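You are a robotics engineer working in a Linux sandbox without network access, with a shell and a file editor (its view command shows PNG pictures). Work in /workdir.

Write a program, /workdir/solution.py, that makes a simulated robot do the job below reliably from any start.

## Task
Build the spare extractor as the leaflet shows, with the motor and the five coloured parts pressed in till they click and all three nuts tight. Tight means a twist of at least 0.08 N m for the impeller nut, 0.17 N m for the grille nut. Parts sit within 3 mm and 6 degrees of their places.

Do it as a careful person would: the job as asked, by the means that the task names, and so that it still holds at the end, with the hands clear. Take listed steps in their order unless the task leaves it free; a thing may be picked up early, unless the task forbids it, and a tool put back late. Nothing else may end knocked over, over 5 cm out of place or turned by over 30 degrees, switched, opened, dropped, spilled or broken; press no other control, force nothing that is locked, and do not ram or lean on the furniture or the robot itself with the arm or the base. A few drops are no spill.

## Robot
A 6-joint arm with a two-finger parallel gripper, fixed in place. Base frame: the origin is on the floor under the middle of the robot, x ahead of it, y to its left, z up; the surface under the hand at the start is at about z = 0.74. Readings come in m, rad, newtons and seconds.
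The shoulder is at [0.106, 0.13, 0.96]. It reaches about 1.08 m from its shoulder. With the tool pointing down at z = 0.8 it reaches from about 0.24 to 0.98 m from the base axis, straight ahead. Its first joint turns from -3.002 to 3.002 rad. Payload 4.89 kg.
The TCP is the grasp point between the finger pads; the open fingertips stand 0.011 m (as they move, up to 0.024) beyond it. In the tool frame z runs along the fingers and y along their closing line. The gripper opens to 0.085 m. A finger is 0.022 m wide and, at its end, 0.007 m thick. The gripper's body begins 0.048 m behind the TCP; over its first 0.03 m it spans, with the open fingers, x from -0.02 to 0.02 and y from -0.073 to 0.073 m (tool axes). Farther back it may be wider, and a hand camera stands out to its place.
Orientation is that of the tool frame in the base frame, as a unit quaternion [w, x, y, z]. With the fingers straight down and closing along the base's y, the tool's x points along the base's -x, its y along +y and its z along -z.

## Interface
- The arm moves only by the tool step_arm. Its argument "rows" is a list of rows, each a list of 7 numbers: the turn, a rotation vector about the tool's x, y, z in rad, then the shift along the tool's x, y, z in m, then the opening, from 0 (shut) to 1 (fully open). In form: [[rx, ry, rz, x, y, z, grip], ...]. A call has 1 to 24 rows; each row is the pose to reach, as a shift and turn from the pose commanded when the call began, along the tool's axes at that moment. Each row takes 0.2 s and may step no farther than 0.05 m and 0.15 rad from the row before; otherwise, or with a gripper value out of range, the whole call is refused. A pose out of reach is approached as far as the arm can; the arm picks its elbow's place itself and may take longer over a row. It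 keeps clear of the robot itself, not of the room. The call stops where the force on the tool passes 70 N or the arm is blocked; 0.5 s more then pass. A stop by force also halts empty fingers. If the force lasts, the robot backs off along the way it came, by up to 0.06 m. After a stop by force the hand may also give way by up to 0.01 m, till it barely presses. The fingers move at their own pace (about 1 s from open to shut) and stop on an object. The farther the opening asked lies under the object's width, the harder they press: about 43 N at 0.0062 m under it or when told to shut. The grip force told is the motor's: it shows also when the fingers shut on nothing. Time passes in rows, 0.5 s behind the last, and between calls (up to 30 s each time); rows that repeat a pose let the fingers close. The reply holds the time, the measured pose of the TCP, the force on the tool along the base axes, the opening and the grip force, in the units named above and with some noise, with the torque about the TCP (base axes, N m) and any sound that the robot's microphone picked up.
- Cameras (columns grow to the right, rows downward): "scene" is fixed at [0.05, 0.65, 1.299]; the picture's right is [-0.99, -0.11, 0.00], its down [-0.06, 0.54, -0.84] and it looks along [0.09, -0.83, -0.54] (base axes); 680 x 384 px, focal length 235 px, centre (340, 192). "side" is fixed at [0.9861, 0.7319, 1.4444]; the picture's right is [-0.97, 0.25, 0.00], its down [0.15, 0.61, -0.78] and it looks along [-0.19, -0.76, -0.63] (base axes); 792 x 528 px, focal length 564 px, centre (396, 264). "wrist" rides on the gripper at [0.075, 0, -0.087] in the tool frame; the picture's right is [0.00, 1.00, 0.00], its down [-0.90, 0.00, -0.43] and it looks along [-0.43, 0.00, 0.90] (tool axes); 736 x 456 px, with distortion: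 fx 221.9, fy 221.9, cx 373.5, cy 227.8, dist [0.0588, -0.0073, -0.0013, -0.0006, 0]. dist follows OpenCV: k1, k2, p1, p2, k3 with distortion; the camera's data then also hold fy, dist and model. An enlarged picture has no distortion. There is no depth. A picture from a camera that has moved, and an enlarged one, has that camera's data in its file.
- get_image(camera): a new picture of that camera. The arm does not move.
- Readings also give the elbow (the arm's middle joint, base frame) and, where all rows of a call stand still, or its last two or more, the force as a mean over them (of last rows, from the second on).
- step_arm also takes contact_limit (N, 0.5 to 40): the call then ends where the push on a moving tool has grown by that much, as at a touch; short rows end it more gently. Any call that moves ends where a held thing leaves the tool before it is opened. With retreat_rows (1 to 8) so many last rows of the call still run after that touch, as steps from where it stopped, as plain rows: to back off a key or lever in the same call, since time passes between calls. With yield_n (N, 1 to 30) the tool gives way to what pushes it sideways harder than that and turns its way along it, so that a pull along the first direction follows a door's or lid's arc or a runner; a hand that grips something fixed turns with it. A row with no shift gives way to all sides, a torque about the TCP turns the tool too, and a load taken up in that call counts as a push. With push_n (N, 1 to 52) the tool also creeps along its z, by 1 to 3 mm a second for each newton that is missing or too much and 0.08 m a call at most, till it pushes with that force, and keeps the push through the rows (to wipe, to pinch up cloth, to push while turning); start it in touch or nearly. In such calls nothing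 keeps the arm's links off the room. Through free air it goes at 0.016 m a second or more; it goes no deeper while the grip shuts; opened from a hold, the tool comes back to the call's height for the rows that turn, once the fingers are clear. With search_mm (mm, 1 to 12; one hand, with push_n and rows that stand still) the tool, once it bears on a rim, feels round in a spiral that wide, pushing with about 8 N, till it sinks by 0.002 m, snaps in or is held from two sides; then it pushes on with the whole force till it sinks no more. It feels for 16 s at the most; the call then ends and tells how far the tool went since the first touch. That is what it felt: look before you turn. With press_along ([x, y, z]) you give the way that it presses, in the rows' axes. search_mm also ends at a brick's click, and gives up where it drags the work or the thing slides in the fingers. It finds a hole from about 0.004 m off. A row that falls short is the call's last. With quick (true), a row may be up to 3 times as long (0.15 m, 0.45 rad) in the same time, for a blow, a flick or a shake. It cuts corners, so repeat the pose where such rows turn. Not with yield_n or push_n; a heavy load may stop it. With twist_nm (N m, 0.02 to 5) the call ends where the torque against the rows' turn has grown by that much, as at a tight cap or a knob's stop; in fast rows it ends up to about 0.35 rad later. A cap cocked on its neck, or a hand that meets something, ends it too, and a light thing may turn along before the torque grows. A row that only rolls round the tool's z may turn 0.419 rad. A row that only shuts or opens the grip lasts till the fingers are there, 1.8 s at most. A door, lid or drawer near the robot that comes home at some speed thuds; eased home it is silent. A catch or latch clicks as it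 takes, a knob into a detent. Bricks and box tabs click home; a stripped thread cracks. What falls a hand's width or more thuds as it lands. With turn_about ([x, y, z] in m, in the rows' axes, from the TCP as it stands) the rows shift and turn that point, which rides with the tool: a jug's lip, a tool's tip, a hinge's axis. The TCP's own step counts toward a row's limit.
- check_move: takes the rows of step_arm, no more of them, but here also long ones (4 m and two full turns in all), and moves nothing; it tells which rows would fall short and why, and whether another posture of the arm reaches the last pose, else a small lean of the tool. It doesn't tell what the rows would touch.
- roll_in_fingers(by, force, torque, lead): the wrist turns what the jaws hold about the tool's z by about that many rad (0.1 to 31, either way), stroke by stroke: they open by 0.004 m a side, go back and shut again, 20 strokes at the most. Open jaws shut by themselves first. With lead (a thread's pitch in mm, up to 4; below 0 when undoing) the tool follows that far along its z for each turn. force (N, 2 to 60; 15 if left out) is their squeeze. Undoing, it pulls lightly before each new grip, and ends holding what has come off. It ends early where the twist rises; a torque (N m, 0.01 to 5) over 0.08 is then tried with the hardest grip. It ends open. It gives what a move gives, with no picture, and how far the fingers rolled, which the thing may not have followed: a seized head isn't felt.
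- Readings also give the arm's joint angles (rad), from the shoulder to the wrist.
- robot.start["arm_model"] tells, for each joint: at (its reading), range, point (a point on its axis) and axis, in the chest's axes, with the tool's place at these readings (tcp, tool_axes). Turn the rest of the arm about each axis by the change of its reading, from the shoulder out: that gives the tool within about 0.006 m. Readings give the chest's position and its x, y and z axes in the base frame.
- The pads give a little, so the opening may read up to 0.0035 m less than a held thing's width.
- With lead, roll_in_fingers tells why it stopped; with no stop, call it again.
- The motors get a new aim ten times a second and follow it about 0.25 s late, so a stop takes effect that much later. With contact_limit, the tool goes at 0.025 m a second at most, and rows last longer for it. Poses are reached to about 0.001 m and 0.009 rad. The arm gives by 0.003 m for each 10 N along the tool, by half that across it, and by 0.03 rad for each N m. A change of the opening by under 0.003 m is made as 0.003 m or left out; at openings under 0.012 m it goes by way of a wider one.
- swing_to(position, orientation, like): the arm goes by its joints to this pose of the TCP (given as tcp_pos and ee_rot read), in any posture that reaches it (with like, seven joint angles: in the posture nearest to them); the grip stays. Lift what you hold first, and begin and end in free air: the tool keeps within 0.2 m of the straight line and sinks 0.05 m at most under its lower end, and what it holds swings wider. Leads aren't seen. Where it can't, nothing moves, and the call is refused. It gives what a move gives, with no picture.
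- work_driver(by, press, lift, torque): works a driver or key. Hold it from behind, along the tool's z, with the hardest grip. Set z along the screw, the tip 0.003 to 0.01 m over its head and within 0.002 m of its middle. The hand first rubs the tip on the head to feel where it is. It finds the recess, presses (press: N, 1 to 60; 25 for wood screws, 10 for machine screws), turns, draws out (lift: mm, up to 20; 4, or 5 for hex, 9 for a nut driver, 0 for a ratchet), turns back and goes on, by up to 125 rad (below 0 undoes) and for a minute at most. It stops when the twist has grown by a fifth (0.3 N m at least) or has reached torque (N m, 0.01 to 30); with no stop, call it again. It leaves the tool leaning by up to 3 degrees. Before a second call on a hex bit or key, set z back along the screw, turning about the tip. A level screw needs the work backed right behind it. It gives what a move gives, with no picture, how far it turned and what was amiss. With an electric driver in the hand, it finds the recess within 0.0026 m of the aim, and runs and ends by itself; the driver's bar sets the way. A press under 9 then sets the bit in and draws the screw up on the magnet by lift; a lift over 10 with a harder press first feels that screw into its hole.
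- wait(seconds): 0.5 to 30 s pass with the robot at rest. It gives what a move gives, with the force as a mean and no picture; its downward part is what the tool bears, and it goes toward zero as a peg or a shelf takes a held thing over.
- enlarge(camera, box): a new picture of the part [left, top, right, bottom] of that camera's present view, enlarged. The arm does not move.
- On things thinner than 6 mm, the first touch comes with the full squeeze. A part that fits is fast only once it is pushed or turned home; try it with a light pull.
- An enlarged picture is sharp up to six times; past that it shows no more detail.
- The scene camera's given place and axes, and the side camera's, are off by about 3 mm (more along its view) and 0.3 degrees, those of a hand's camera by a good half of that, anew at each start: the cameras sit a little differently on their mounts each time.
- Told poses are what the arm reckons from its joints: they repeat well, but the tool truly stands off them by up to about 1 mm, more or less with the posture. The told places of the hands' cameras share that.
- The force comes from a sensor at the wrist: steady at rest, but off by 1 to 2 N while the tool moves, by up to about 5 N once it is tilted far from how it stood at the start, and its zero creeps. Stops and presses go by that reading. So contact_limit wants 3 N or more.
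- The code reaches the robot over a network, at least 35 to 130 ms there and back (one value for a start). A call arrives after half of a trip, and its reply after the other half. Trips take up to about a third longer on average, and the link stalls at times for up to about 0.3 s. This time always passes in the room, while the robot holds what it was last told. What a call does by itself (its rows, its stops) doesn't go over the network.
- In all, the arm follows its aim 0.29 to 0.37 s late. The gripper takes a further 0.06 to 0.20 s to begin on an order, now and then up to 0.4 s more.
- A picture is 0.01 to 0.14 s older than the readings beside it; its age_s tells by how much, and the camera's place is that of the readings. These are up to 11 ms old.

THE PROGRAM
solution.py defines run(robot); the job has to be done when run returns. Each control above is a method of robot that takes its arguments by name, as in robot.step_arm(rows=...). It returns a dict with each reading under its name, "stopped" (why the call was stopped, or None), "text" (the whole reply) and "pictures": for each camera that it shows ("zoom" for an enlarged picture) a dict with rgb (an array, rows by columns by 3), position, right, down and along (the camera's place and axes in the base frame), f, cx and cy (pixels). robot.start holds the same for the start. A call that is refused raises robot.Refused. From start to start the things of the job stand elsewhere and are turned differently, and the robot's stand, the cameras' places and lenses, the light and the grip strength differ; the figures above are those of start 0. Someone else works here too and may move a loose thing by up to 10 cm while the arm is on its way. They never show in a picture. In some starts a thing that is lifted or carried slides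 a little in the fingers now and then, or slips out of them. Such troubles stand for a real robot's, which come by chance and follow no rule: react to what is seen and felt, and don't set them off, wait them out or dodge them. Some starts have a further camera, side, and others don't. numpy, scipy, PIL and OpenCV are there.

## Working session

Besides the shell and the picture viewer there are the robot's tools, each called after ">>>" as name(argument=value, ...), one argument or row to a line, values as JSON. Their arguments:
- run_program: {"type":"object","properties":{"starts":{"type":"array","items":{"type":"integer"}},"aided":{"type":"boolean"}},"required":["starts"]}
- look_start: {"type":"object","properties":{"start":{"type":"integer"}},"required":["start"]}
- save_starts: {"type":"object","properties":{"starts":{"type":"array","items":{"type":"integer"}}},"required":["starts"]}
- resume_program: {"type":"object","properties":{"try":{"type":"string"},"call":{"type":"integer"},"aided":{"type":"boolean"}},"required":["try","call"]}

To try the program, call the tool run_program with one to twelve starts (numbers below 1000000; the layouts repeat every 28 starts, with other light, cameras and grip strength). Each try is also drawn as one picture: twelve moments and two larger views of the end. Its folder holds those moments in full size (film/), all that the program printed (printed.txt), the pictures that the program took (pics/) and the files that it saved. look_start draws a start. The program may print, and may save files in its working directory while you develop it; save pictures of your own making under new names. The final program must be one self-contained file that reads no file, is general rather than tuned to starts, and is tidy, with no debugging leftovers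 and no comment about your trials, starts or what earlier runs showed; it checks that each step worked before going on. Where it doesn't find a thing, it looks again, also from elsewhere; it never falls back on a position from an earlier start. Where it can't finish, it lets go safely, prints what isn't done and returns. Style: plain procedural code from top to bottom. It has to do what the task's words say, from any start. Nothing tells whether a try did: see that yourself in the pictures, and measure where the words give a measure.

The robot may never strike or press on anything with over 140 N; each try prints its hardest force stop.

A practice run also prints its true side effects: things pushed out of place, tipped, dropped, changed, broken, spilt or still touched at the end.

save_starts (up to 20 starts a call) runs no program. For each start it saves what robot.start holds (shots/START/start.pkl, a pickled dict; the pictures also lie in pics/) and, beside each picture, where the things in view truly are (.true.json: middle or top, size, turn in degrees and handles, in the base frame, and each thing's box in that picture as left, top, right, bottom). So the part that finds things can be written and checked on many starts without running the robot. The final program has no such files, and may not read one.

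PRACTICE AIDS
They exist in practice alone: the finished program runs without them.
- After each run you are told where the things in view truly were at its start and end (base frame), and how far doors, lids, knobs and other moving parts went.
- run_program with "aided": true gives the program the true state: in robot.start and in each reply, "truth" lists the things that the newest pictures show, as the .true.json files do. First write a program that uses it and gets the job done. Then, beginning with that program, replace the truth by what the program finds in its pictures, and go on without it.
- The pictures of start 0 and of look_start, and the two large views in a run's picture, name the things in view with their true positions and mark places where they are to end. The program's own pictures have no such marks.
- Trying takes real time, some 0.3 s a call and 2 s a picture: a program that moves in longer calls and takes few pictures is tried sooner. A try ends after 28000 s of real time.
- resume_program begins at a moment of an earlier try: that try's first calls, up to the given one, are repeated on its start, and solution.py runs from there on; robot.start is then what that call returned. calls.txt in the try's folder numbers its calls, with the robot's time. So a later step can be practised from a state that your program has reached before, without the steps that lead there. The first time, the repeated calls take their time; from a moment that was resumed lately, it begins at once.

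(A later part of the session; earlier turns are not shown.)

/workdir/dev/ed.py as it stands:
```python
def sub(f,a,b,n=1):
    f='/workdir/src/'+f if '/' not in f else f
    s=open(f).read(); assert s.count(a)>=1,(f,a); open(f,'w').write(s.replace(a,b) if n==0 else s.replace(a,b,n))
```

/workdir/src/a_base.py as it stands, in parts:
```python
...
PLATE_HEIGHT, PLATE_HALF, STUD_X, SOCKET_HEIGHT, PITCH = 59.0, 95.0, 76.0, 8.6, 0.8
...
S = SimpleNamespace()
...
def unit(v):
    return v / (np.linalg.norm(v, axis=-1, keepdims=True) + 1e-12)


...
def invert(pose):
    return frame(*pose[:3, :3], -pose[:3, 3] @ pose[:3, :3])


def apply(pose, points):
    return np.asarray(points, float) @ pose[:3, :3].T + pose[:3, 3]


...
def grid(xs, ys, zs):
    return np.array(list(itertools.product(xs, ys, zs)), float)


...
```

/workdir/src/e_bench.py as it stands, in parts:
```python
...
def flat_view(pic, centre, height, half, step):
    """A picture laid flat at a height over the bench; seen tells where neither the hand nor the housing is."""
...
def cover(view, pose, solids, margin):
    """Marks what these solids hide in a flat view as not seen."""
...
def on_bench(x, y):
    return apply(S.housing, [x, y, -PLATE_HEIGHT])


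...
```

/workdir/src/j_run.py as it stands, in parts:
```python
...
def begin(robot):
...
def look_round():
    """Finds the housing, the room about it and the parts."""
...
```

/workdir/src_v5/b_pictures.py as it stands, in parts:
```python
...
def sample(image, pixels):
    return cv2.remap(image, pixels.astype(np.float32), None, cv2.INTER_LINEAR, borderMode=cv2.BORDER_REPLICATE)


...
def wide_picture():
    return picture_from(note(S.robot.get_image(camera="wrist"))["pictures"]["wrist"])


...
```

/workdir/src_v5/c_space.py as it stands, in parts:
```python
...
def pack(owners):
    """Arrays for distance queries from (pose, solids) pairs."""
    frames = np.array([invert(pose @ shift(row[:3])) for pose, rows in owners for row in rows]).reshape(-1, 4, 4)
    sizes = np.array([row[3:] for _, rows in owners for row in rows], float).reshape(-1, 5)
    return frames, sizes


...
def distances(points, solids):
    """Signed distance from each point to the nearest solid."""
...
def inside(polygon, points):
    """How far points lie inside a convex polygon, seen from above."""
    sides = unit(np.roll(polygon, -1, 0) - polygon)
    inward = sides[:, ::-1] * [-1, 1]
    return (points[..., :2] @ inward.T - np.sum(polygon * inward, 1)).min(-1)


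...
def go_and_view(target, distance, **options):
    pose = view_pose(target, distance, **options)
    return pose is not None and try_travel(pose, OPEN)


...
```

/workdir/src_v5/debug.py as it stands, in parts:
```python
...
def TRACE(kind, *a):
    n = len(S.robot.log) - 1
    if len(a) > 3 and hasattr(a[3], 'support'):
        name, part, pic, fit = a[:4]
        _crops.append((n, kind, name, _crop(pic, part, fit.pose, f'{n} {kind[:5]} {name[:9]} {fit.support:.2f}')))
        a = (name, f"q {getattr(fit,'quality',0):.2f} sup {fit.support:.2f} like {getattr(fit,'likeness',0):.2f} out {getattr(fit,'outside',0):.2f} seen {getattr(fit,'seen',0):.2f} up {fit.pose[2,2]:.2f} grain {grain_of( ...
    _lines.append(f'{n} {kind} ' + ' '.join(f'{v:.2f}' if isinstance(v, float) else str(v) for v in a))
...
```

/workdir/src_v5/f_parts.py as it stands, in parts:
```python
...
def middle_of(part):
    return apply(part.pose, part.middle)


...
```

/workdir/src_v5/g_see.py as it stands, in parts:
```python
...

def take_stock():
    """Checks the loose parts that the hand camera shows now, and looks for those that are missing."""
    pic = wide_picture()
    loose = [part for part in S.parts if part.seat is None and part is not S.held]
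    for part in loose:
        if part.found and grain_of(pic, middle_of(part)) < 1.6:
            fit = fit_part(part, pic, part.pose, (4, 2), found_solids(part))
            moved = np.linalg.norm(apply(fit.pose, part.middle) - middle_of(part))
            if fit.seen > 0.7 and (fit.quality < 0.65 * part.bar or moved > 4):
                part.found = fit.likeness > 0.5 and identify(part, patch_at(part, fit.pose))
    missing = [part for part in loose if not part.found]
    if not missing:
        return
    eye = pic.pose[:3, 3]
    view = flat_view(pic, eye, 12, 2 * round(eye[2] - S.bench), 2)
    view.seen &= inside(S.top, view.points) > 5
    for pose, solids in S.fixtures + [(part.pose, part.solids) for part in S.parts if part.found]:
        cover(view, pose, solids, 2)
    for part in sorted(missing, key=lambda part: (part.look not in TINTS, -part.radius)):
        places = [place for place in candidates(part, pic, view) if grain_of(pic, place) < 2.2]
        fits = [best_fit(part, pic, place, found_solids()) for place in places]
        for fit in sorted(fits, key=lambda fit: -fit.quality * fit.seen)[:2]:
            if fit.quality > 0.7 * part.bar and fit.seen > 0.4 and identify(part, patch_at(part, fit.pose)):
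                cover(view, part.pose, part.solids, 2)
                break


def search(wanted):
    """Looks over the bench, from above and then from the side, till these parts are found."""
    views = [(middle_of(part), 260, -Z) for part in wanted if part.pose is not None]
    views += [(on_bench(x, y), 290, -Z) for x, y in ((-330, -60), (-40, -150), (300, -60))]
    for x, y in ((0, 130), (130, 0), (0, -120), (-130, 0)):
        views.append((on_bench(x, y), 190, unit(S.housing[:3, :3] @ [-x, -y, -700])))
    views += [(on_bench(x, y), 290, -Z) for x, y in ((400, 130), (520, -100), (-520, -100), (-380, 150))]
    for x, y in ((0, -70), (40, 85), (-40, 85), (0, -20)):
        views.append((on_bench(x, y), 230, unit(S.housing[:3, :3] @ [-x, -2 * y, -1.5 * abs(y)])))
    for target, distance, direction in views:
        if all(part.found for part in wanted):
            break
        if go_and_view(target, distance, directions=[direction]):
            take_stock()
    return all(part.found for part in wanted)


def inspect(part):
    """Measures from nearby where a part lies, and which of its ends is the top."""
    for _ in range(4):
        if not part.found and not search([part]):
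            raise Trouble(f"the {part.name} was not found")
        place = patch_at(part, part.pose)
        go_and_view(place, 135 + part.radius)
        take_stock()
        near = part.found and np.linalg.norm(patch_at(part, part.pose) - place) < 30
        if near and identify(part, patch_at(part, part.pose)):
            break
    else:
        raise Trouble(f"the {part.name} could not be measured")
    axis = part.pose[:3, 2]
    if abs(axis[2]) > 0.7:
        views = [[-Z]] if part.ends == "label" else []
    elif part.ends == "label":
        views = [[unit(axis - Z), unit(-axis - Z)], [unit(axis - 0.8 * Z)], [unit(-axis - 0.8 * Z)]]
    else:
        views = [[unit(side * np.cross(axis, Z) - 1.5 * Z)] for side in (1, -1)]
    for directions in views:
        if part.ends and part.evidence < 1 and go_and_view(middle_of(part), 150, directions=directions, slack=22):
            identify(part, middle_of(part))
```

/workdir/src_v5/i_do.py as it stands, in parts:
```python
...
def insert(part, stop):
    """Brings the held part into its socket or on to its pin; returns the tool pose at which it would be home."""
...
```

```bash
cd /workdir; cat src/c_space.py src/e_bench.py
```

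```text
# ---------------------------------------------------------------- free space

def pack(owners):
    """Arrays for distance queries from (pose, solids) pairs."""
    frames = np.array([invert(pose @ shift(row[:3])) for pose, rows in owners for row in rows]).reshape(-1, 4, 4)
    sizes = np.array([row[3:] for _, rows in owners for row in rows], float).reshape(-1, 5)
    return frames, sizes


def obstacles(*ignored, more=()):
    """Everything known to stand on the bench."""
    parts = [part for part in S.parts if part.pose is not None and not any(part is p for p in (*ignored, S.held))]
    return pack([*S.fixtures, *more, *((part.pose, part.solids) for part in parts)])


def distances(points, solids):
    """Signed distance from each point to the nearest solid."""
    frames, sizes = solids
    if not len(frames):
        return np.full(len(points), 1000.0)
    x, y, z = (frames[:, :3, :3] @ points.T + frames[:, :3, 3:]).transpose(1, 0, 2)
    half_x, half_y, half_z, radius, bore = sizes.T[:, :, None]
    dx, dy, dz = abs(x) - half_x, abs(y) - half_y, abs(z) - half_z
    flat = np.sqrt(np.maximum(dx, 0) ** 2 + np.maximum(dy, 0) ** 2) + np.minimum(np.maximum(dx, dy), 0) - radius
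    flat = np.maximum(flat, np.where(bore > 0, bore, -1000) - np.sqrt(x * x + y * y))
    outside = np.sqrt(np.maximum(flat, 0) ** 2 + np.maximum(dz, 0) ** 2)
    return (outside + np.minimum(np.maximum(flat, dz), 0)).min(0)


def inside(polygon, points):
    """How far points lie inside a convex polygon, seen from above."""
    sides = unit(np.roll(polygon, -1, 0) - polygon)
    inward = sides[:, ::-1] * [-1, 1]
    return (points[..., :2] @ inward.T - np.sum(polygon * inward, 1)).min(-1)


def clearances(joints, width, solids, load=None):
    """Least gap of the robot, and of a load given in the tool frame, to the solids and walls, and to the bench."""
    points, radii, tool = robot_spheres(joints, width)
    if load is not None:
        points, radii = np.vstack([points, apply(tool, load)]), np.r_[radii, np.zeros(len(load))]
    post = np.linalg.norm(points[:, :2] - S.base[:2] - POST_OFFSET, axis=1) - POST_RADIUS
    gap = np.min(np.minimum(distances(points, solids), post) - radii)
    if S.room is not None:
        gap = min(gap, np.min(inside(S.room, points) - radii))
    return gap, np.min(points[:, 2] - radii) - S.bench


def room_at(tool, width, solids, load=None, floor=1.2):
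    """Least gap at a tool pose; negative if it is out of reach or too near the bench."""
    joints = joints_for(tool)
    if joints is None:
        return -1.0
    gap, height = clearances(joints, width, solids, load)
    return gap if height >= floor else -1.0


def unscreened(eye, points, solids, margin=0.0):
    """Which points have no solid between them and the eye."""
    sight = unit(eye - points)
    steps = np.r_[2:14:3.0, 15:110:7.0]
    steps = steps[steps < np.linalg.norm(eye - points[0]) - 20]
    probes = points[:, None] + steps[:, None] * sight[:, None]
    return distances(probes.reshape(-1, 3), solids).reshape(len(points), -1).min(1) > margin


def in_sight(pic, points, solids):
    """Which points neither the hand nor a solid hides in this picture."""
    eye, hand = pic.pose[:3, 3], hand_spheres(pic.width)
    hand = hand[hand[:, 2] > -80]
    centres, sight = apply(pic.tool, hand[:, :3]) - eye, unit(points - eye)
    along = sight @ centres.T
    miss = np.sqrt(np.maximum(np.sum(centres ** 2, 1) - along ** 2, 0))
    nearer = along < np.linalg.norm(points - eye, axis=1)[:, None] - 2
    return ~np.any(nearer & (miss < 1.2 * hand[:, 3] + 0.3), 1) & unscreened(eye, points, solids)


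# ---------------------------------------------------------------- moving

def note(reply):
    if "tcp_pos" in reply:
        w, x, y, z = reply["ee_rot"]
        S.tool = frame(*Rotation.from_quat([x, y, z, w]).as_matrix().T, np.array(reply["tcp_pos"]) * 1000)
        S.joints = np.delete(reply["joint angles"], 2)
        S.width, S.force = reply["gripper_width"] * 1000, np.array(reply["ft_force"])
        S.clicked |= any(word in reply["text"].partition("heard")[2] for word in ("snap", "click"))
    return reply


def send(path, **options):
    """Moves the tool through these poses; returns why it was stopped, if it was."""
    for first in range(0, len(path), 24):
        steps = [invert(S.tool) @ pose for pose in path[first:first + 24]]
        rows = [[float(v) for v in (*rotation_of(step), *step[:3, 3] / 1000, S.opening / OPEN)] for step in steps]
        reply = note(S.robot.step_arm(rows=rows, **options))
        amiss = re.search("out of reach|leant on something", reply["text"])
        if reply["stopped"] or amiss:
            return reply["stopped"] or amiss.group()
    return None


def straight(goal, stride=38.0):
    """Poses on the direct way to a goal; a large roll goes round the way that the wrist's joint allows."""
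    rotation, offset, joints = rotation_of(goal @ invert(S.tool)), goal[:3, 3] - S.tool[:3, 3], joints_for(goal)
    if joints is not None and (joints[5] - S.joints[5]) * (rotation @ S.tool[:3, 2]) < -1:
        rotation = rotation - 2 * math.pi * unit(rotation)
    count = max(1, math.ceil(max(np.linalg.norm(offset) / stride, np.linalg.norm(rotation) / 0.12)))
    return [shift(offset * i / count) @ turn_about(S.tool[:3, 3], rotation * i / count) @ S.tool
            for i in range(1, count + 1)]


def follow(path, **options):
    """Moves through free air and comes to rest."""
    stopped = send(path + path[-1:] * 2, **options)
    if stopped:
        raise Trouble(f"the arm was stopped: {stopped}")


def settle(goal, point=(0, 0, 0)):
    """Takes out what a point that rides with the tool has missed its goal by."""
    if gap_between(S.tool, goal)[1] > 0.011:
        follow(straight(goal))
    for _ in range(3):
        miss = apply(goal, point) - apply(S.tool, point)
        if np.linalg.norm(miss * [1, 1, 0.4]) < 0.4:
            break
        follow(straight(shift(miss) @ S.tool))


def set_opening(width):
    S.opening = float(np.clip(width, 0, OPEN))
    return send([S.tool])


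def joint_path(start, end, stride, angle):
    """Joint angles on the way between two postures, so close that the tool steps no farther than given."""
    coarse = [arm_frames(joints)[-1] for joints in np.linspace(start, end, 7)]
    count = max(max(d / stride, a / angle) for d, a in map(gap_between, coarse, coarse[1:]))
    return list(np.linspace(start, end, math.ceil(6.3 * count + 1e-6) + 1)[1:])


def raised(tool, height):
    """Joint angles of this pose lifted to a height, and drawn towards the robot as far as that needs."""
    inward = unit((S.base - tool[:3, 3]) * [1, 1, 0])
    for back in range(0, 400, 15):
        joints = joints_for(shift(Z * max(0, height - tool[2, 3]) + inward * back) @ tool)
        if joints is not None:
            return joints
    return None


def level_way(start, end):
    """Postures between two others that keep the tool on the direct arc round the robot."""
    ends = [arm_frames(joints)[-1][:3, 3] - S.base for joints in (start, end)]
    postures = []
    for share in np.linspace(0, 1, math.ceil(abs(end - start).max() / 0.4) + 1)[1:-1]:
        joints, place = start + share * (end - start), ends[0] + share * (ends[1] - ends[0])
        place[:2] = unit(place[:2]) * np.interp(share, (0, 1), [np.linalg.norm(point[:2]) for point in ends])
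        level = joints_for(frame(*arm_frames(joints)[-1][:3, :3].T, S.base + place))
        postures.append(level if level is not None and abs(level - joints).max() < 0.7 else joints)
    return postures


def route_is_clear(route, width, solids, load, margin):
    """Whether a route keeps this margin from everything, or at least grows it away from its ends."""
    ends = [(arm_frames(joints)[-1][:3, 3], min(clearances(joints, width, solids, load)))
            for joints in (route[0], route[-1])]
    for start, end in zip(route, route[1:]):
        for joints in joint_path(start, end, 12, 0.1):
            place = arm_frames(joints)[-1][:3, 3]
            needed = min([margin] + [gap - 0.7 + (margin - 4) / 100 * np.linalg.norm(place - point)
                                     for point, gap in ends])
            if min(clearances(joints, width, solids, load)) < needed:
                return False
    return True


def routes(goal):
    """Ways to a pose, each with the margin that it should keep: low and direct ones first, then detours."""
    lowest, target = min(S.tool[2, 3], goal[2, 3]), joints_for(goal)
    rises = (0, 20, 40, 60, 85, 115, 150, 200, 270, 350)
    for margin, detour, rise in itertools.product((14, 5), (0, 0.15, 0.5), rises):
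        leave, arrive = ([raised(shift(share * (S.hub - end[:3, 3]) * [1, 1, 0]) @ end, lowest + rise)
                          for share in sorted({0, detour})] for end in (S.tool, goal))
        if all(joints is not None for joints in (*leave, *arrive, target)):
            for between in (level_way(leave[-1], arrive[-1]), []):
                yield [S.joints, *leave, *between, *arrive[::-1], target], margin


def try_travel(goal, width=None):
    """Goes to a pose if there is a clear route; an empty hand takes the given opening on the way."""
    solids, load = obstacles(), None if S.held is None else apply(S.held.in_hand, S.held.skin)
    widths = {round(S.width), round(S.width if width is None else width)}
    for route, margin in routes(goal):
        if all(route_is_clear(route, w, solids, load, margin) for w in widths):
            S.opening = S.opening if width is None else width
            path = [arm_frames(joints)[-1] for start, end in zip(route, route[1:])
                    for joints in joint_path(start, end, 36, 0.115)]
            follow(path or [goal])
            return True
    return False


def travel(goal, width=None):
    if not try_travel(goal, width):
        raise Trouble("no clear way was found")


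def rise_over_bench(height, width=None):
    joints = raised(S.tool, S.bench + height)
    if joints is None:
        raise Trouble("the hand could not be raised")
    travel(arm_frames(joints)[-1], width)


def pointing_down(azimuth):
    """Tool axes with the fingers straight down and the camera on the side of this azimuth."""
    side = heading(azimuth)
    return frame(side, np.cross(-Z, side), -Z, np.zeros(3))


def view_pose(target, distance, directions=(-Z,), spins=range(-165, 166, 30), slack=90.0):
    """The best free pose whose camera sees a point, as nearly as possible along one of the directions."""
    out = unit((target - S.base) * [1, 1, 0])
    options = []
    for spin, lean, aside, farther in itertools.product(spins, (0, 12, 25, 38, 50), (0, 15, 30), (0, 40, 90)):
        tool = turn(np.cross(out, Z) * lean * DEG) @ pointing_down(math.atan2(-out[1], -out[0]) + spin * DEG)
        sight = tool[:3, :3] @ [-math.sin(aside * DEG), 0, math.cos(aside * DEG)]
        tool[:3, 3] = target - sight * (distance + farther) - tool[:3, :3] @ S.mount[:3, 3]
        joints = joints_for(tool)
        off = min(math.acos(np.clip(sight @ direction, -1, 1)) for direction in directions) / DEG
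        if joints is not None and off <= slack:
            effort = 3 * abs(joints - S.joints).sum()
            options.append((off + 0.2 * lean - 0.2 * aside + 0.3 * farther + effort, tool))
    solids, fixed = obstacles(), pack(S.fixtures)
    around = target + np.vstack([circle(10, 5, 4), 5 * Z])
    needed = min(5, unscreened(target + 300 * Z, around, fixed).sum())
    for _, tool in sorted(options, key=lambda option: option[0]):
        if (unscreened((tool @ S.mount)[:3, 3], around, fixed).sum() >= needed
                and room_at(tool, OPEN, solids, floor=35) >= 20):
            return tool
    return None


def go_and_view(target, distance, **options):
    pose = view_pose(target, distance, **options)
    return pose is not None and try_travel(pose, OPEN)


def touch_down(goal, force=4, stride=1.0):
    """Creeps towards a pose; returns whether something was met on the way."""
    stopped = send(straight(goal, stride), contact_limit=force)
    if stopped and "as much as was asked" not in stopped:
        raise Trouble(f"the arm was stopped: {stopped}")
    return bool(stopped)


# ---------------------------------------------------------------- the bench and the leaflet

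def flat_view(pic, centre, height, half, step):
    """A picture laid flat at a height over the bench; seen tells where neither the hand nor the housing is."""
    origin = shift([centre[0], centre[1], S.bench + height] - S.housing[:3, 3]) @ S.housing
    points, pixels, rgb = plan_view(pic, origin, half, step)
    free = np.ones(pic.rgb.shape[:2], np.uint8)
    hand = hand_spheres(pic.width)
    centres = apply(pic.tool, hand[:, :3])
    for pixel, depth, radius in zip(project(pic, centres), apply(invert(pic.pose), centres)[:, 2], hand[:, 3]):
        if depth > 25:
            cv2.circle(free, pixel.astype(int).tolist(), int((1.35 * radius + 1) * pic.focal[0] / depth), 0, -1)
    eye = pic.pose[:3, 3]
    steep = unit(eye - points)[..., 2] > 0.42
    seen = (in_picture(pic, pixels, 2) & (sample(free, pixels) > 0) & steep).astype(np.uint8)
    view = SimpleNamespace(points=points, rgb=rgb, seen=seen, origin=origin, half=half, step=step, eye=eye)
    cover(view, S.housing, housing_solids(), 4)
    return view


def cover(view, pose, solids, margin):
    """Marks what these solids hide in a flat view as not seen."""
    eye = apply(invert(view.origin), view.eye)
    for x, y, z, half_x, half_y, half_z, radius, _ in solids:
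        rim = circle(radius, 0, 16) if radius else grid((-half_x, half_x), (-half_y, half_y), [0])
        corners = apply(invert(view.origin) @ pose, np.vstack([rim + [x, y, z + dz] for dz in (-half_z, half_z)]))
        cast = eye + (corners - eye) * eye[2] / np.maximum(eye[2] - corners[:, 2:], 0.1 * eye[2])
        polygon = cv2.convexHull(np.round((cast[:, :2] + view.half) / view.step).astype(np.int32))
        cv2.fillConvexPoly(view.seen, polygon, 0)
        cv2.polylines(view.seen, [polygon], True, 0, max(1, round(2 * margin / view.step)))


def like_bench(rgb):
    return np.linalg.norm(chroma(rgb) - S.bench_chroma, axis=-1) < 0.085


def map_bench(pics):
    """Finds the bench's colour and outline, and from it the room that the hand may use."""
    views = [flat_view(pic, S.housing[:3, 3], 0, 900, 4) for pic in pics]
    local = apply(invert(S.housing), views[0].points)
    around = (abs(local[..., 0]) < 260) & (local[..., 1] > -190) & (local[..., 1] < 110)
    S.bench_chroma = np.median(np.vstack([chroma(view.rgb[around & (view.seen > 0)]) for view in views]), 0)
    votes = sum(view.seen * (2.0 * like_bench(view.rgb) - 1) for view in views)
    top = cv2.morphologyEx((votes > 0).astype(np.uint8), cv2.MORPH_OPEN, np.ones((7, 7)))
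    labels = cv2.connectedComponents(top | around.astype(np.uint8))[1]
    on_top = local[(labels == labels[around][0]) & (top > 0)]
    low, high = on_top.min(0), on_top.max(0)
    S.top = apply(S.housing, grid((low[0], high[0]), (low[1], high[1]), [0])[[0, 2, 3, 1]])[:, :2]
    outline = np.vstack([S.top, S.top - 300 * S.housing[:2, 1], circle(330, 0, 12, *S.base[:2])[:, :2]])
    S.room = cv2.convexHull(outline.astype(np.float32))[:, 0].astype(float)
    return local, np.clip(votes, -1, 1).astype(np.float32), views[0].step


def unseen_ends(local, votes):
    """Places past those ends of the bench's map beyond which nothing has been seen yet."""
    ends, places = apply(invert(S.housing), np.c_[S.top, np.zeros(4)])[:, 0], []
    for end in (ends.min() - 30, ends.max() + 30):
        strip = (abs(local[..., 0] - end) < 15) & (abs(local[..., 1]) < 200)
        if np.sum(votes[strip] < 0) < 0.5 * strip.sum():
            places.append((end + 90 * np.sign(end), 0))
    return places


def find_leaflet(local, votes, step):
    """Finds the leaflet's lower edge, with bench before it and paper behind; returns it as an obstacle."""
    x, y = np.meshgrid(*[np.arange(-280, 281, step)] * 2)
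    behind = (abs(local[..., 0]) < 300) & (local[..., 1] > 100) & (local[..., 1] < 450)
    best = (0.0, None)
    for yaw in np.arange(-40, 41, 2) * DEG:
        u, v = x * math.cos(yaw) + y * math.sin(yaw), y * math.cos(yaw) - x * math.sin(yaw)
        template = (1.0 * ((abs(u) < 240) & (v < 0) & (v > -25)) - ((abs(u) < 210) & (v > 0) & (v < 40))
                    + ((abs(u) > 220) & (abs(u) < 260) & (v > 0) & (v < 25)))
        score = np.where(behind, cv2.filter2D(votes, -1, (template / abs(template).sum()).astype(np.float32)), 0)
        at = np.unravel_index(score.argmax(), score.shape)
        if score[at] > best[0]:
            best = (score[at], S.housing @ shift(local[at]) @ turn(Z * yaw))
    if best[0] < 0.5:
        return None
    edge = best[1]
    return [(edge @ turn(-X * 31 * DEG), [solid(0, 325, 225, 22, y=16)]), (edge, [solid(0, 150, 225, 55, y=150)])]


def on_bench(x, y):
    return apply(S.housing, [x, y, -PLATE_HEIGHT])


def survey_room():
    """Finds the housing, the bench and the leaflet."""
    S.lens = np.eye(4)
    pics = [find_housing()]
    S.hub = S.base + 600 * unit((S.housing[:3, 3] - S.base) * [1, 1, 0])
    leaflet = [(S.housing, [solid(-PLATE_HEIGHT, 215, 500, 200, y=320)])]
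    S.fixtures = [(S.housing, housing_solids())] + leaflet
    places = [(300, 0), (-350, 0)]
    for _ in range(3):
        if not places:
            break
        pics += [wide_picture() for x, y in places if go_and_view(on_bench(x, y), 420)]
        local, votes, step = map_bench(pics)
        found = find_leaflet(local, votes, step)
        S.fixtures[1:] = found or leaflet
        places = unseen_ends(local, votes) + ([] if found else [(0, 60), (-150, 90), (150, 90)])
    measure_housing()
    S.fixtures[0] = (S.housing, housing_solids())
```

```bash
cd /workdir; cat > /tmp/e1.py <<'EOF'
import sys
sys.path.insert(0, 'dev')
from ed import sub
f = 'src/g_see.py'
sub(f, '''def take_stock():
    """Checks the loose parts that the hand camera shows now, and looks for those that are missing."""
    pic = wide_picture()
    loose''', '''def take_stock(pic):
    """Checks the loose parts that a new picture of the hand camera shows, and looks for those that are missing."""
    loose''')
sub(f, '''        go_and_view(place, 135 + part.radius)
        take_stock()
''', '''        go_and_view(place, 135 + part.radius)
        take_stock(wide_picture())
''')
src = open(f).read()
a, b = src.index('def search(wanted):'), src.index('def inspect(part):')
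new = '''def shown_well(pic, spots):
    """Which spots of the bench a picture shows sharply, together with what lies round them."""
    view = flat_view(pic, pic.pose[:3, 3], 12, 600, 5)
    sharp = np.linalg.norm(view.points - view.eye, axis=-1) < 2 * pic.focal[0]
    clear = cv2.erode(view.seen * sharp, np.ones((13, 13)))
    return sample(clear, (apply(invert(view.origin), spots)[None, :, :2] + view.half) / view.step)[0] > 0


def search_views(wanted, pics):
    """Views of the bench: from above, into the patches that the pictures taken so far leave out, from the side."""
    yield from ((middle_of(part), 260, -Z) for part in wanted if part.pose is not None and not part.found)
    yield from ((on_bench(x, y), 290, -Z) for x, y in ((-330, -60), (-40, -150), (300, -60)))
    for x, y in ((0, 130), (130, 0), (0, -120), (-130, 0)):
        yield on_bench(x, y), 190, unit(S.housing[:3, :3] @ [-x, -y, -700])
    spots = apply(S.housing, grid(range(-800, 801, 30), range(-450, 451, 30), [-PLATE_HEIGHT]))
    spots = spots[(inside(S.top, spots) > 10) & (distances(spots, pack(S.fixtures)) > 40)]
    for _ in range(10):
        while pics and len(spots):
            spots = spots[~shown_well(pics.pop(), spots)]
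        if not len(spots):
            break
        patch = np.exp(-(np.linalg.norm(spots[:, None] - spots, axis=-1) / 90) ** 2).sum(1)
        target = spots[np.argmax(patch * np.exp(-np.linalg.norm(spots - S.housing[:3, 3], axis=1) / 150))]
        spots = spots[np.linalg.norm(spots - target, axis=1) > 70]
        TRACE("blind", apply(invert(S.housing), target)[:2].round(), len(spots))
        yield target, 290, -Z
    for x, y in ((0, -70), (40, 85), (-40, 85), (0, -20)):
        yield on_bench(x, y), 230, unit(S.housing[:3, :3] @ [-x, -2 * y, -1.5 * abs(y)])


def search(wanted):
    """Looks over the bench till these parts are found."""
    pics = []
    for target, distance, direction in search_views(wanted, pics):
        if all(part.found for part in wanted):
            break
        if go_and_view(target, distance, directions=[direction]):
            pics.append(wide_picture())
            take_stock(pics[-1])
    return all(part.found for part in wanted)


'''
open(f, 'w').write(src[:a] + new + src[b:])
EOF
python /tmp/e1.py; grep -n "take_stock" src/[a-j]_*.py; cat src/debug.py; cat src/f_parts.py | head -80
```

```text
src/g_see.py:204:def take_stock(pic):
src/g_see.py:268:            take_stock(pics[-1])
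src/g_see.py:279:        take_stock(wide_picture())


# ================= development layer =================
import pickle, traceback, copy as _copy, time as _time
np.set_printoptions(precision=2, suppress=True, linewidth=200)
_TN=['terminal block','humidity sensor','timer module','pilot lamp','motor capacitor','fan motor','inlet ring','fan impeller','impeller nut','fan grille','grille nut','grille nut']
_lines, _crops, _states = [], [], {}
def _truth_error(part, pose):
    i = [p is part for p in S.parts].index(True); c = apply(pose, part.middle)
    T = [np.array(t['centre']) * 1000 - c for t in (getattr(S.robot, 'truth', None) or []) if t['name'] == _TN[i]]
    return min(T, key=np.linalg.norm) if T else None
def _crop(pic, part, pose, text, size=200):
    pts, _ = part_outline(part, pic, pose); px = project(pic, apply(pose, pts)); c = project(pic, apply(pose, part.middle))
    h = max(14, 1.5 * part.radius / grain_of(pic, pose[:3, 3])); k = size / (2 * h)
    M = np.array([[k, 0, size / 2 - k * c[0]], [0, k, size / 2 - k * c[1]]]); im = cv2.warpAffine(pic.rgb, M, (size, size))[..., ::-1].clip(0, 255).astype(np.uint8).copy()
    for p in (px @ M[:, :2].T + M[:, 2])[::2]: cv2.circle(im, (int(round(p[0])), int(round(p[1]))), 1, (255, 0, 255), -1)
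    cv2.putText(im, text, (2, 12), 0, .4, (0, 255, 255), 1); return im
def TRACE(kind, *a):
    n = len(S.robot.log) - 1
    if len(a) > 3 and hasattr(a[3], 'support'):
        name, part, pic, fit = a[:4]
        _crops.append((n, kind, name, _crop(pic, part, fit.pose, f'{n} {kind[:5]} {name[:9]} {fit.support:.2f}')))
        a = (name, f"q {getattr(fit,'quality',0):.2f} sup {fit.support:.2f} like {getattr(fit,'likeness',0):.2f} out {getattr(fit,'outside',0):.2f} seen {getattr(fit,'seen',0):.2f} up {fit.pose[2,2]:.2f} grain {grain_of(pic,fit.pose[:3,3]):.2f} err", _truth_error(part, fit.pose), *a[4:])
    _lines.append(f'{n} {kind} ' + ' '.join(f'{v:.2f}' if isinstance(v, float) else str(v) for v in a))
def SAVE(name):
    _states[name] = (len(S.robot.log) - 1, pickle.dumps({k: v for k, v in vars(S).items() if k not in ('robot', 'camera', 'hands')}))
class _Rec:
    def __init__(self, robot):
        self._r = robot; self.start = robot.start; self.Refused = robot.Refused; self.log = [('start', {}, self._strip(robot.start))]; self.truth = robot.start.get('truth')
    def _strip(self, r):
        r = dict(r)
        if r.get('pictures'): r['pictures'] = {k: {a: b for a, b in c.items() if a != 'rgb'} for k, c in r['pictures'].items()}
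        return r
    def __getattr__(self, name):
        def call(**kw):
            r = getattr(self._r, name)(**kw); self.log.append((name, kw, self._strip(r))); self.last = r
            if r.get('pictures') and 'truth' in r: self.truth = r['truth']
            if r.get('stopped') and 'as was asked' not in r['stopped']: TRACE('STOPPED', r['stopped'])
            if 'heard' in r.get('text', ''): TRACE('HEARD', r['text'].partition('heard')[2].split('\n')[0])
            return r
        return call
_run = run
_install, _look = install, look_round
def _loud(f):
    def g(*a):
        try: return f(*a)
        except Exception as e:
            if not isinstance(e, Trouble): print(traceback.format_exc()[-700:])
            raise
    return g
install, look_round = _loud(install), _loud(look_round)
def run(robot):
    rec = _Rec(robot); t = _time.process_time()
    try:
        _run(rec)
    except Exception:
        print(traceback.format_exc()[-500:])
    print('calls', len(rec.log), 'pictures', sum(bool(l[2].get('pictures')) for l in rec.log), 'robot time', max(l[2].get('time_s',0) for l in rec.log), 'cpu', round(_time.process_time() - t))
    if type(robot).__name__ != 'Replay':
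        pickle.dump(rec.log, open('log.pkl', 'wb')); pickle.dump(_states, open('states.pkl', 'wb')); open('trace.txt', 'w').write('\n'.join(_lines) + '\n')
        pickle.dump([(n, k, m, cv2.imencode('.jpg', im)[1]) for n, k, m, im in _crops], open('crops.pkl', 'wb'))


# ---------------------------------------------------------------- the parts

def lathe(*profile):
    return np.vstack([circle(radius, z, 48) for radius, z in profile])


def block(half_x, half_y, height, edge):
    """Corners of a box with rounded edges."""
    corners = grid((edge - half_x, half_x - edge), (edge - half_y, half_y - edge), (edge, height - edge))
    return (corners[:, None] + edge * unit(grid(*[(-1, 0, 1)] * 3))).reshape(-1, 3)


def skin_of(solids, inset=0.0):
    """Points on the surface of these solids, or a little under it."""
    points = []
    for x, y, z, half_x, half_y, half_z, radius, bore in solids:
        levels = np.linspace(z - half_z + inset, z + half_z - inset, int(half_z / 6) + 2)
        if radius:
            inner = max(radius - inset, (radius + bore) / 2)
            points += [circle(inner, level, 8 + int(radius / 2), x, y) for level in levels]
        else:
            lines = [np.linspace(inset - half, half - inset, min(int(half / 7) + 2, 14)) for half in (half_x, half_y)]
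            face = grid(lines[0], lines[1], levels)
            rim = (abs(face[:, 0]) > half_x - inset - 0.1) | (abs(face[:, 1]) > half_y - inset - 0.1)
            points.append(face[rim] + [x, y, 0])
    return np.vstack(points)


def new_part(name, look, hulls, solids, handles, seats, entry, **more):
    """A part, with its origin in the middle of its foot and z upwards as it is built in.

    look names its colour, and core are points that must show it, around patch.
    hulls are convex pieces of its outline; fallen holds others for when it lies (0) or stands on its head (-1).
    rims are circles (radius, z, x) on its end faces and bands circles (radius, z) round its side.
    A handle is (point, closing axis or None across a round body, width, how far the fingertips reach below the
    point); those at the tips serve only to get it out of a tight spot.
    seats are where its foot may end, in the housing's frame; entry is how far above the seat it meets the rim,
    and under the height snug it has gone in.
    rests are the other ways in which it can lie on the bench; ends says what tells its top from its foot.
    bar is the least quality of a fit that counts as the part.
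    top is where the fingertips, opened by straddle, feel it and press it with this force at most.
    """
    skin = skin_of(solids)
    part = SimpleNamespace(name=name, look=look, hulls=hulls, solids=solids, handles=handles, seats=seats, entry=entry,
                           skin=skin, core=skin_of(solids, 2.0), middle=Z * skin[:, 2].max() / 2, rims=[], bands=[],
                           fallen={}, tips=[], rests=[], round=True, ends=None, clicks=False, torque=None, bar=0.45,
                           snug=2.0, top=Z * solids[0][2] * 2, straddle=0, force=18, pose=None, found=False,
                           evidence=0.0, in_hand=None, seat=None, stop=None, tight=False, done=False)
    part.radius, part.patch = np.linalg.norm(skin - part.middle, axis=1).max(), part.middle
    vars(part).update(more)
    return part


def box_part(name, look, socket):
    x, y, half_x, half_y = *socket[:2], socket[2] - 0.6, socket[3] - 0.6
    handles = [(Z * z, axis, 2 * half, 7) for axis, half in ((Y, half_y), (X, half_x)) for z in (7, 13.5, 20, 23)]
    tips = [(point + side * (half_x - 4) * X, axis, width, 7) for side in (-1, 1)
            for point, axis, width in ((13.5 * Z, Z, 27), *((z * Z, Y, 2 * half_y) for z in (4, 13.5, 23)))]
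    tips += [(4 * Z, X, 2 * half_x, 7), (4 * Z, Y, 2 * half_y, 7)]
    return new_part(name, look, [block(half_x - 0.1, half_y - 0.1, 26.8, 1.3) + 0.1 * Z],
                    [solid(0, 27, half_x, half_y)], handles + [(13.5 * Z, Z, 27, 7)], [(x, y, 0)], SOCKET_HEIGHT,
                    tips=tips, rests=[X, Y], round=False, ends="label", clicks=True, snug=7.2, force=52)


def can_part(name, look, socket):
    r = socket[2] - 0.6
    handles = [(Z * z, None, 2 * r, 7) for z in (7, 13.5, 20, 23)] + [(13.5 * Z, Z, 27, 7)]
    return new_part(name, look, [lathe((r - 1.5, 0), (r, 1.5), (r, 25), (r - 2, 27))], [solid(0, 27, r)],
                    handles, [(*socket[:2], 0)], SOCKET_HEIGHT, tips=[(z * Z, None, 2 * r, 7) for z in (2, 25)],
                    rests=[X], ends="chamfer", clicks=True, snug=7.2, force=52)


def nut_part(name, look, r, face, height, seats, entry, torque):
    """A knurled nut with a boss at its foot; a metal one mirrors the bench in its side while it stands."""
    hulls = [] if look == "metal" else [lathe((r - 0.45, 3.5), (r - 0.45, height - 0.7))]
    fallen = {0: [lathe((r - 3, 0), (r - 0.2, 3.8), (r - 0.2, height - 0.9), (r - 1, height))], -1: []}
    handles = [(Z * z, None, 2 * r, dip) for z, dip in ((8, 5.5), (17.5, 11), (height - 17.5, 11))]
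    rims = [(face, height, 0), (2.9, height, 0), (r - 3, 0, 0), (2.9, 0, 0)]
```

```bash
cd /workdir; cat > /tmp/e2.py <<'EOF'
import sys
sys.path.insert(0, 'dev')
from ed import sub
f = 'src/g_see.py'
sub(f, '''    view = flat_view(pic, pic.pose[:3, 3], 12, 600, 5)
''', '''    view = flat_view(pic, pic.pose[:3, 3], 12, 600, 5)
    cover(view, *S.fixtures[1], 2)
''')
EOF
python /tmp/e2.py
cat > src/z_survey.py <<'EOF'


def run(robot):
    begin(robot)
    look_round()
    t = apply(invert(S.housing), np.c_[S.top, np.zeros(4)])
    print(t.min(0)[:2].round(), t.max(0)[:2].round(), len(S.fixtures), 'missing', [p.name for p in S.parts if not p.found])
    if FULL:
        ghost = SimpleNamespace(found=False, pose=None)
        search([ghost])
FULL = True
EOF
./build.sh a_base.py b_pictures.py c_space.py d_housing.py e_bench.py f_parts.py g_see.py h_plan.py i_do.py j_run.py z_survey.py debug.py
```

```text
2019 /workdir/solution.py
```

>>> run_program(
  starts=[78,90,307,75],
  aided=true,
)

```text
start 78: the program ran to its end; ended at 247 s after 106 calls; force stops 0; side effects: none; picture: runs/048_start78/film.png
truly, at the start (base frame, m): inlet ring middle [0.195, -0.828, 0.754], turned -167.0 degrees; fan impeller middle [0.339, -0.659, 0.752], turned 37.0 degrees; fan grille middle [0.847, -0.621, 0.766], turned -94.0 degrees; timer module middle [0.346, -0.417, 0.751], turned 160.0 degrees; humidity sensor middle [0.538, -0.524, 0.749], turned -158.0 degrees; terminal block middle [0.078, -0.542, 0.748], turned 156.0 degrees; motor capacitor middle [0.507, -0.742, 0.75], turned -13.0 degrees; pilot lamp middle [0.688, -0.626, 0.747], turned 152.0 degrees; fan motor middle [0.222, -0.492, 0.76], turned 165.0 degrees; impeller nut middle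 [0.122, -0.663, 0.746], turned -94.0 degrees; grille nut middle [0.39, -0.493, 0.747], turned 127.0 degrees; grille nut middle [0.731, -0.463, 0.747], turned 9.0 degrees
truly, at the end (base frame, m): inlet ring middle [0.195, -0.828, 0.754], turned -167.0 degrees; fan impeller middle [0.339, -0.659, 0.752], turned 37.0 degrees; fan grille middle [0.847, -0.621, 0.766], turned -94.0 degrees; timer module middle [0.346, -0.417, 0.751], turned 160.0 degrees; humidity sensor middle [0.538, -0.524, 0.749], turned -158.0 degrees; terminal block middle [0.078, -0.542, 0.748], turned 156.0 degrees; motor capacitor middle [0.507, -0.742, 0.75], turned -13.0 degrees; pilot lamp middle [0.688, -0.626, 0.747], turned 152.0 degrees; fan motor middle [0.222, -0.492, 0.76], turned 165.0 degrees; impeller nut middle [0.122, -0.663, 0.746], turned -94.0 degrees; grille nut middle [0.39, -0.493, 0.747], turned 127.0 degrees; grille nut middle [0.731, -0.463, 0.747], turned 9.0 degrees; extractor fan leaflet middle [0.499, -0.923, 0.873], turned 170.0 degrees
[-697. -250.] [700. 500.] 3 missing []
calls 107 pictures 52 robot time 247.2 cpu 25

start 90: the program ran to its end; ended at 215 s after 101 calls; force stops 0; side effects: none; picture: runs/048_start90/film.png
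truly, at the start (base frame, m): inlet ring middle [0.608, -0.525, 0.754], turned -36.0 degrees; fan impeller middle [0.642, -0.336, 0.752], turned -142.0 degrees; fan grille middle [1.074, 0.067, 0.766], turned 98.0 degrees; timer module middle [0.556, -0.266, 0.751], turned 86.0 degrees; humidity sensor middle [0.822, 0.095, 0.749], turned 123.0 degrees; terminal block middle [0.724, -0.421, 0.748], turned 27.0 degrees; motor capacitor middle [0.849, 0.007, 0.75], turned 113.0 degrees; pilot lamp middle [0.887, 0.167, 0.747], turned -119.0 degrees; fan motor middle [0.742, -0.264, 0.76], turned -95.0 degrees; impeller nut middle [0.686, -0.194, 0.746], turned 114.0 degrees; grille nut middle [0.732, -0.066, 0.747], turned -12.0 degrees; grille nut middle [0.79, -0.052, 0.747], turned 78.0 degrees
truly, at the end (base frame, m): inlet ring middle [0.608, -0.525, 0.754], turned -36.0 degrees; fan impeller middle [0.642, -0.336, 0.752], turned -142.0 degrees; fan grille middle [1.074, 0.067, 0.766], turned 98.0 degrees; timer module middle [0.556, -0.266, 0.751], turned 86.0 degrees; humidity sensor middle [0.822, 0.095, 0.749], turned 123.0 degrees; terminal block middle [0.724, -0.421, 0.748], turned 27.0 degrees; motor capacitor middle [0.849, 0.007, 0.75], turned 113.0 degrees; pilot lamp middle [0.887, 0.167, 0.747], turned -119.0 degrees; fan motor middle [0.742, -0.264, 0.76], turned -95.0 degrees; impeller nut middle [0.686, -0.194, 0.746], turned 114.0 degrees; grille nut middle [0.732, -0.066, 0.747], turned -12.0 degrees; grille nut middle [0.79, -0.052, 0.747], turned 78.0 degrees; extractor fan leaflet middle [0.985, -0.426, 0.873], turned -127.0 degrees
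[-695. -251.] [698. 491.] 3 missing []
calls 102 pictures 51 robot time 214.6 cpu 21

start 307: the program ran to its end; ended at 231 s after 103 calls; force stops 0; side effects: none; picture: runs/048_start307/film.png
truly, at the start (base frame, m): inlet ring middle [0.077, -0.839, 0.754], turned -70.0 degrees; fan impeller middle [0.296, -0.697, 0.752], turned 2.0 degrees; fan grille middle [0.802, -0.675, 0.766], turned 101.0 degrees; timer module middle [0.331, -0.547, 0.751], turned -102.0 degrees; humidity sensor middle [0.193, -0.512, 0.749], turned -28.0 degrees; terminal block middle [0.248, -0.889, 0.748], turned -18.0 degrees; motor capacitor middle [0.455, -0.557, 0.75], turned -2.0 degrees; pilot lamp middle [0.787, -0.526, 0.747], turned 33.0 degrees; fan motor middle [0.19, -0.615, 0.76], turned -50.0 degrees; impeller nut middle [0.057, -0.519, 0.746], turned 116.0 degrees; grille nut middle [0.416, -0.47, 0.747], turned 51.0 degrees; grille nut middle [0.624, -0.556, 0.747], turned 96.0 degrees
truly, at the end (base frame, m): inlet ring middle [0.077, -0.839, 0.754], turned -70.0 degrees; fan impeller middle [0.296, -0.697, 0.752], turned 2.0 degrees; fan grille middle [0.802, -0.675, 0.766], turned 101.0 degrees; timer module middle [0.331, -0.547, 0.751], turned -102.0 degrees; humidity sensor middle [0.193, -0.512, 0.749], turned -28.0 degrees; terminal block middle [0.248, -0.889, 0.748], turned -18.0 degrees; motor capacitor middle [0.455, -0.557, 0.75], turned -2.0 degrees; pilot lamp middle [0.787, -0.526, 0.747], turned 33.0 degrees; fan motor middle [0.19, -0.615, 0.76], turned -50.0 degrees; impeller nut middle [0.057, -0.519, 0.746], turned 116.0 degrees; grille nut middle [0.416, -0.47, 0.747], turned 51.0 degrees; grille nut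 middle [0.624, -0.556, 0.747], turned 96.0 degrees; extractor fan leaflet middle [0.519, -1.004, 0.873], turned 169.0 degrees
[-700. -255.] [701. 502.] 3 missing []
calls 104 pictures 51 robot time 231.1 cpu 23

start 75: the program ran to its end; ended at 248 s after 107 calls; force stops 0; side effects: none; picture: runs/048_start75/film.png
truly, at the start (base frame, m): inlet ring middle [0.526, -0.406, 0.754], turned -54.0 degrees; fan impeller middle [0.612, -0.191, 0.752], turned -112.0 degrees; fan grille middle [0.917, 0.045, 0.766], turned -114.0 degrees; timer module middle [0.309, -0.269, 0.751], turned 61.0 degrees; humidity sensor middle [0.619, 0.09, 0.749], turned 158.0 degrees; terminal block middle [0.551, -0.118, 0.748], turned 152.0 degrees; motor capacitor middle [0.769, 0.196, 0.75], turned 81.0 degrees; pilot lamp middle [0.692, 0.188, 0.747], turned 92.0 degrees; fan motor middle [0.743, -0.429, 0.76], turned -176.0 degrees; impeller nut middle [0.821, -0.155, 0.746], turned -72.0 degrees; grille nut middle [0.836, 0.246, 0.747], turned 71.0 degrees; grille nut middle [0.469, -0.13, 0.747], turned 178.0 degrees
truly, at the end (base frame, m): inlet ring middle [0.526, -0.406, 0.754], turned -54.0 degrees; fan impeller middle [0.612, -0.191, 0.752], turned -112.0 degrees; fan grille middle [0.917, 0.045, 0.766], turned -114.0 degrees; timer module middle [0.309, -0.269, 0.751], turned 61.0 degrees; humidity sensor middle [0.619, 0.09, 0.749], turned 158.0 degrees; terminal block middle [0.551, -0.118, 0.748], turned 152.0 degrees; motor capacitor middle [0.769, 0.196, 0.75], turned 81.0 degrees; pilot lamp middle [0.692, 0.188, 0.747], turned 92.0 degrees; fan motor middle [0.743, -0.429, 0.76], turned -176.0 degrees; impeller nut middle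 [0.821, -0.155, 0.746], turned -72.0 degrees; grille nut middle [0.836, 0.246, 0.747], turned 71.0 degrees; grille nut middle [0.469, -0.13, 0.747], turned 178.0 degrees; extractor fan leaflet middle [0.977, -0.26, 0.873], turned -139.0 degrees
[-699. -251.] [698. 502.] 3 missing []
calls 108 pictures 54 robot time 247.5 cpu 30
```

```bash
cd /workdir; for s in 78 90 307 75; do echo == $s; grep blind runs/048_start$s/trace.txt | tr '\n' ';'; echo; done
```

```text
== 78
55 blind [280. 180.] 513;58 blind [-350.  150.] 422;73 blind [280. 180.] 515;75 blind [-350.  150.] 426;78 blind [ 10. -90.] 321;80 blind [-80. 150.] 319;82 blind [-380.    0.] 309;84 blind [280. 360.] 284;87 blind [10. 90.] 262;89 blind [550. 150.] 243;92 blind [-350.  390.] 201;95 blind [ 520. -150.] 174;
== 90
55 blind [-200.  240.] 468;57 blind [-230. -180.] 396;60 blind [-230.   30.] 381;74 blind [-230.   30.] 470;76 blind [-230. -180.] 416;78 blind [160.  90.] 407;80 blind [-200.  360.] 371;82 blind [ 10. -90.] 366;84 blind [-380.  330.] 350;86 blind [430. 270.] 318;89 blind [ 10. 420.] 256;89 blind [10. 90.] 255;91 blind [-530.  270.] 238;
== 307
54 blind [220. 150.] 485;57 blind [-20. 120.] 415;71 blind [220. 150.] 485;73 blind [-20. 120.] 416;75 blind [-380.  240.] 399;77 blind [ 10. -90.] 347;79 blind [-230. -180.] 340;81 blind [-110.  150.] 337;83 blind [490. 180.] 315;86 blind [-530.  -60.] 264;89 blind [280. 390.] 207;92 blind [-530.  270.] 163;
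== 75
57 blind [220. 150.] 500;60 blind [ 10. -90.] 436;74 blind [220. 150.] 501;76 blind [ 10. -90.] 440;78 blind [-410.  -90.] 424;80 blind [-380.  300.] 373;82 blind [220. 330.] 280;85 blind [10. 90.] 255;87 blind [-530.  -90.] 237;89 blind [-80. 150.] 184;91 blind [550. -60.] 165;94 blind [550. 180.] 125;
```

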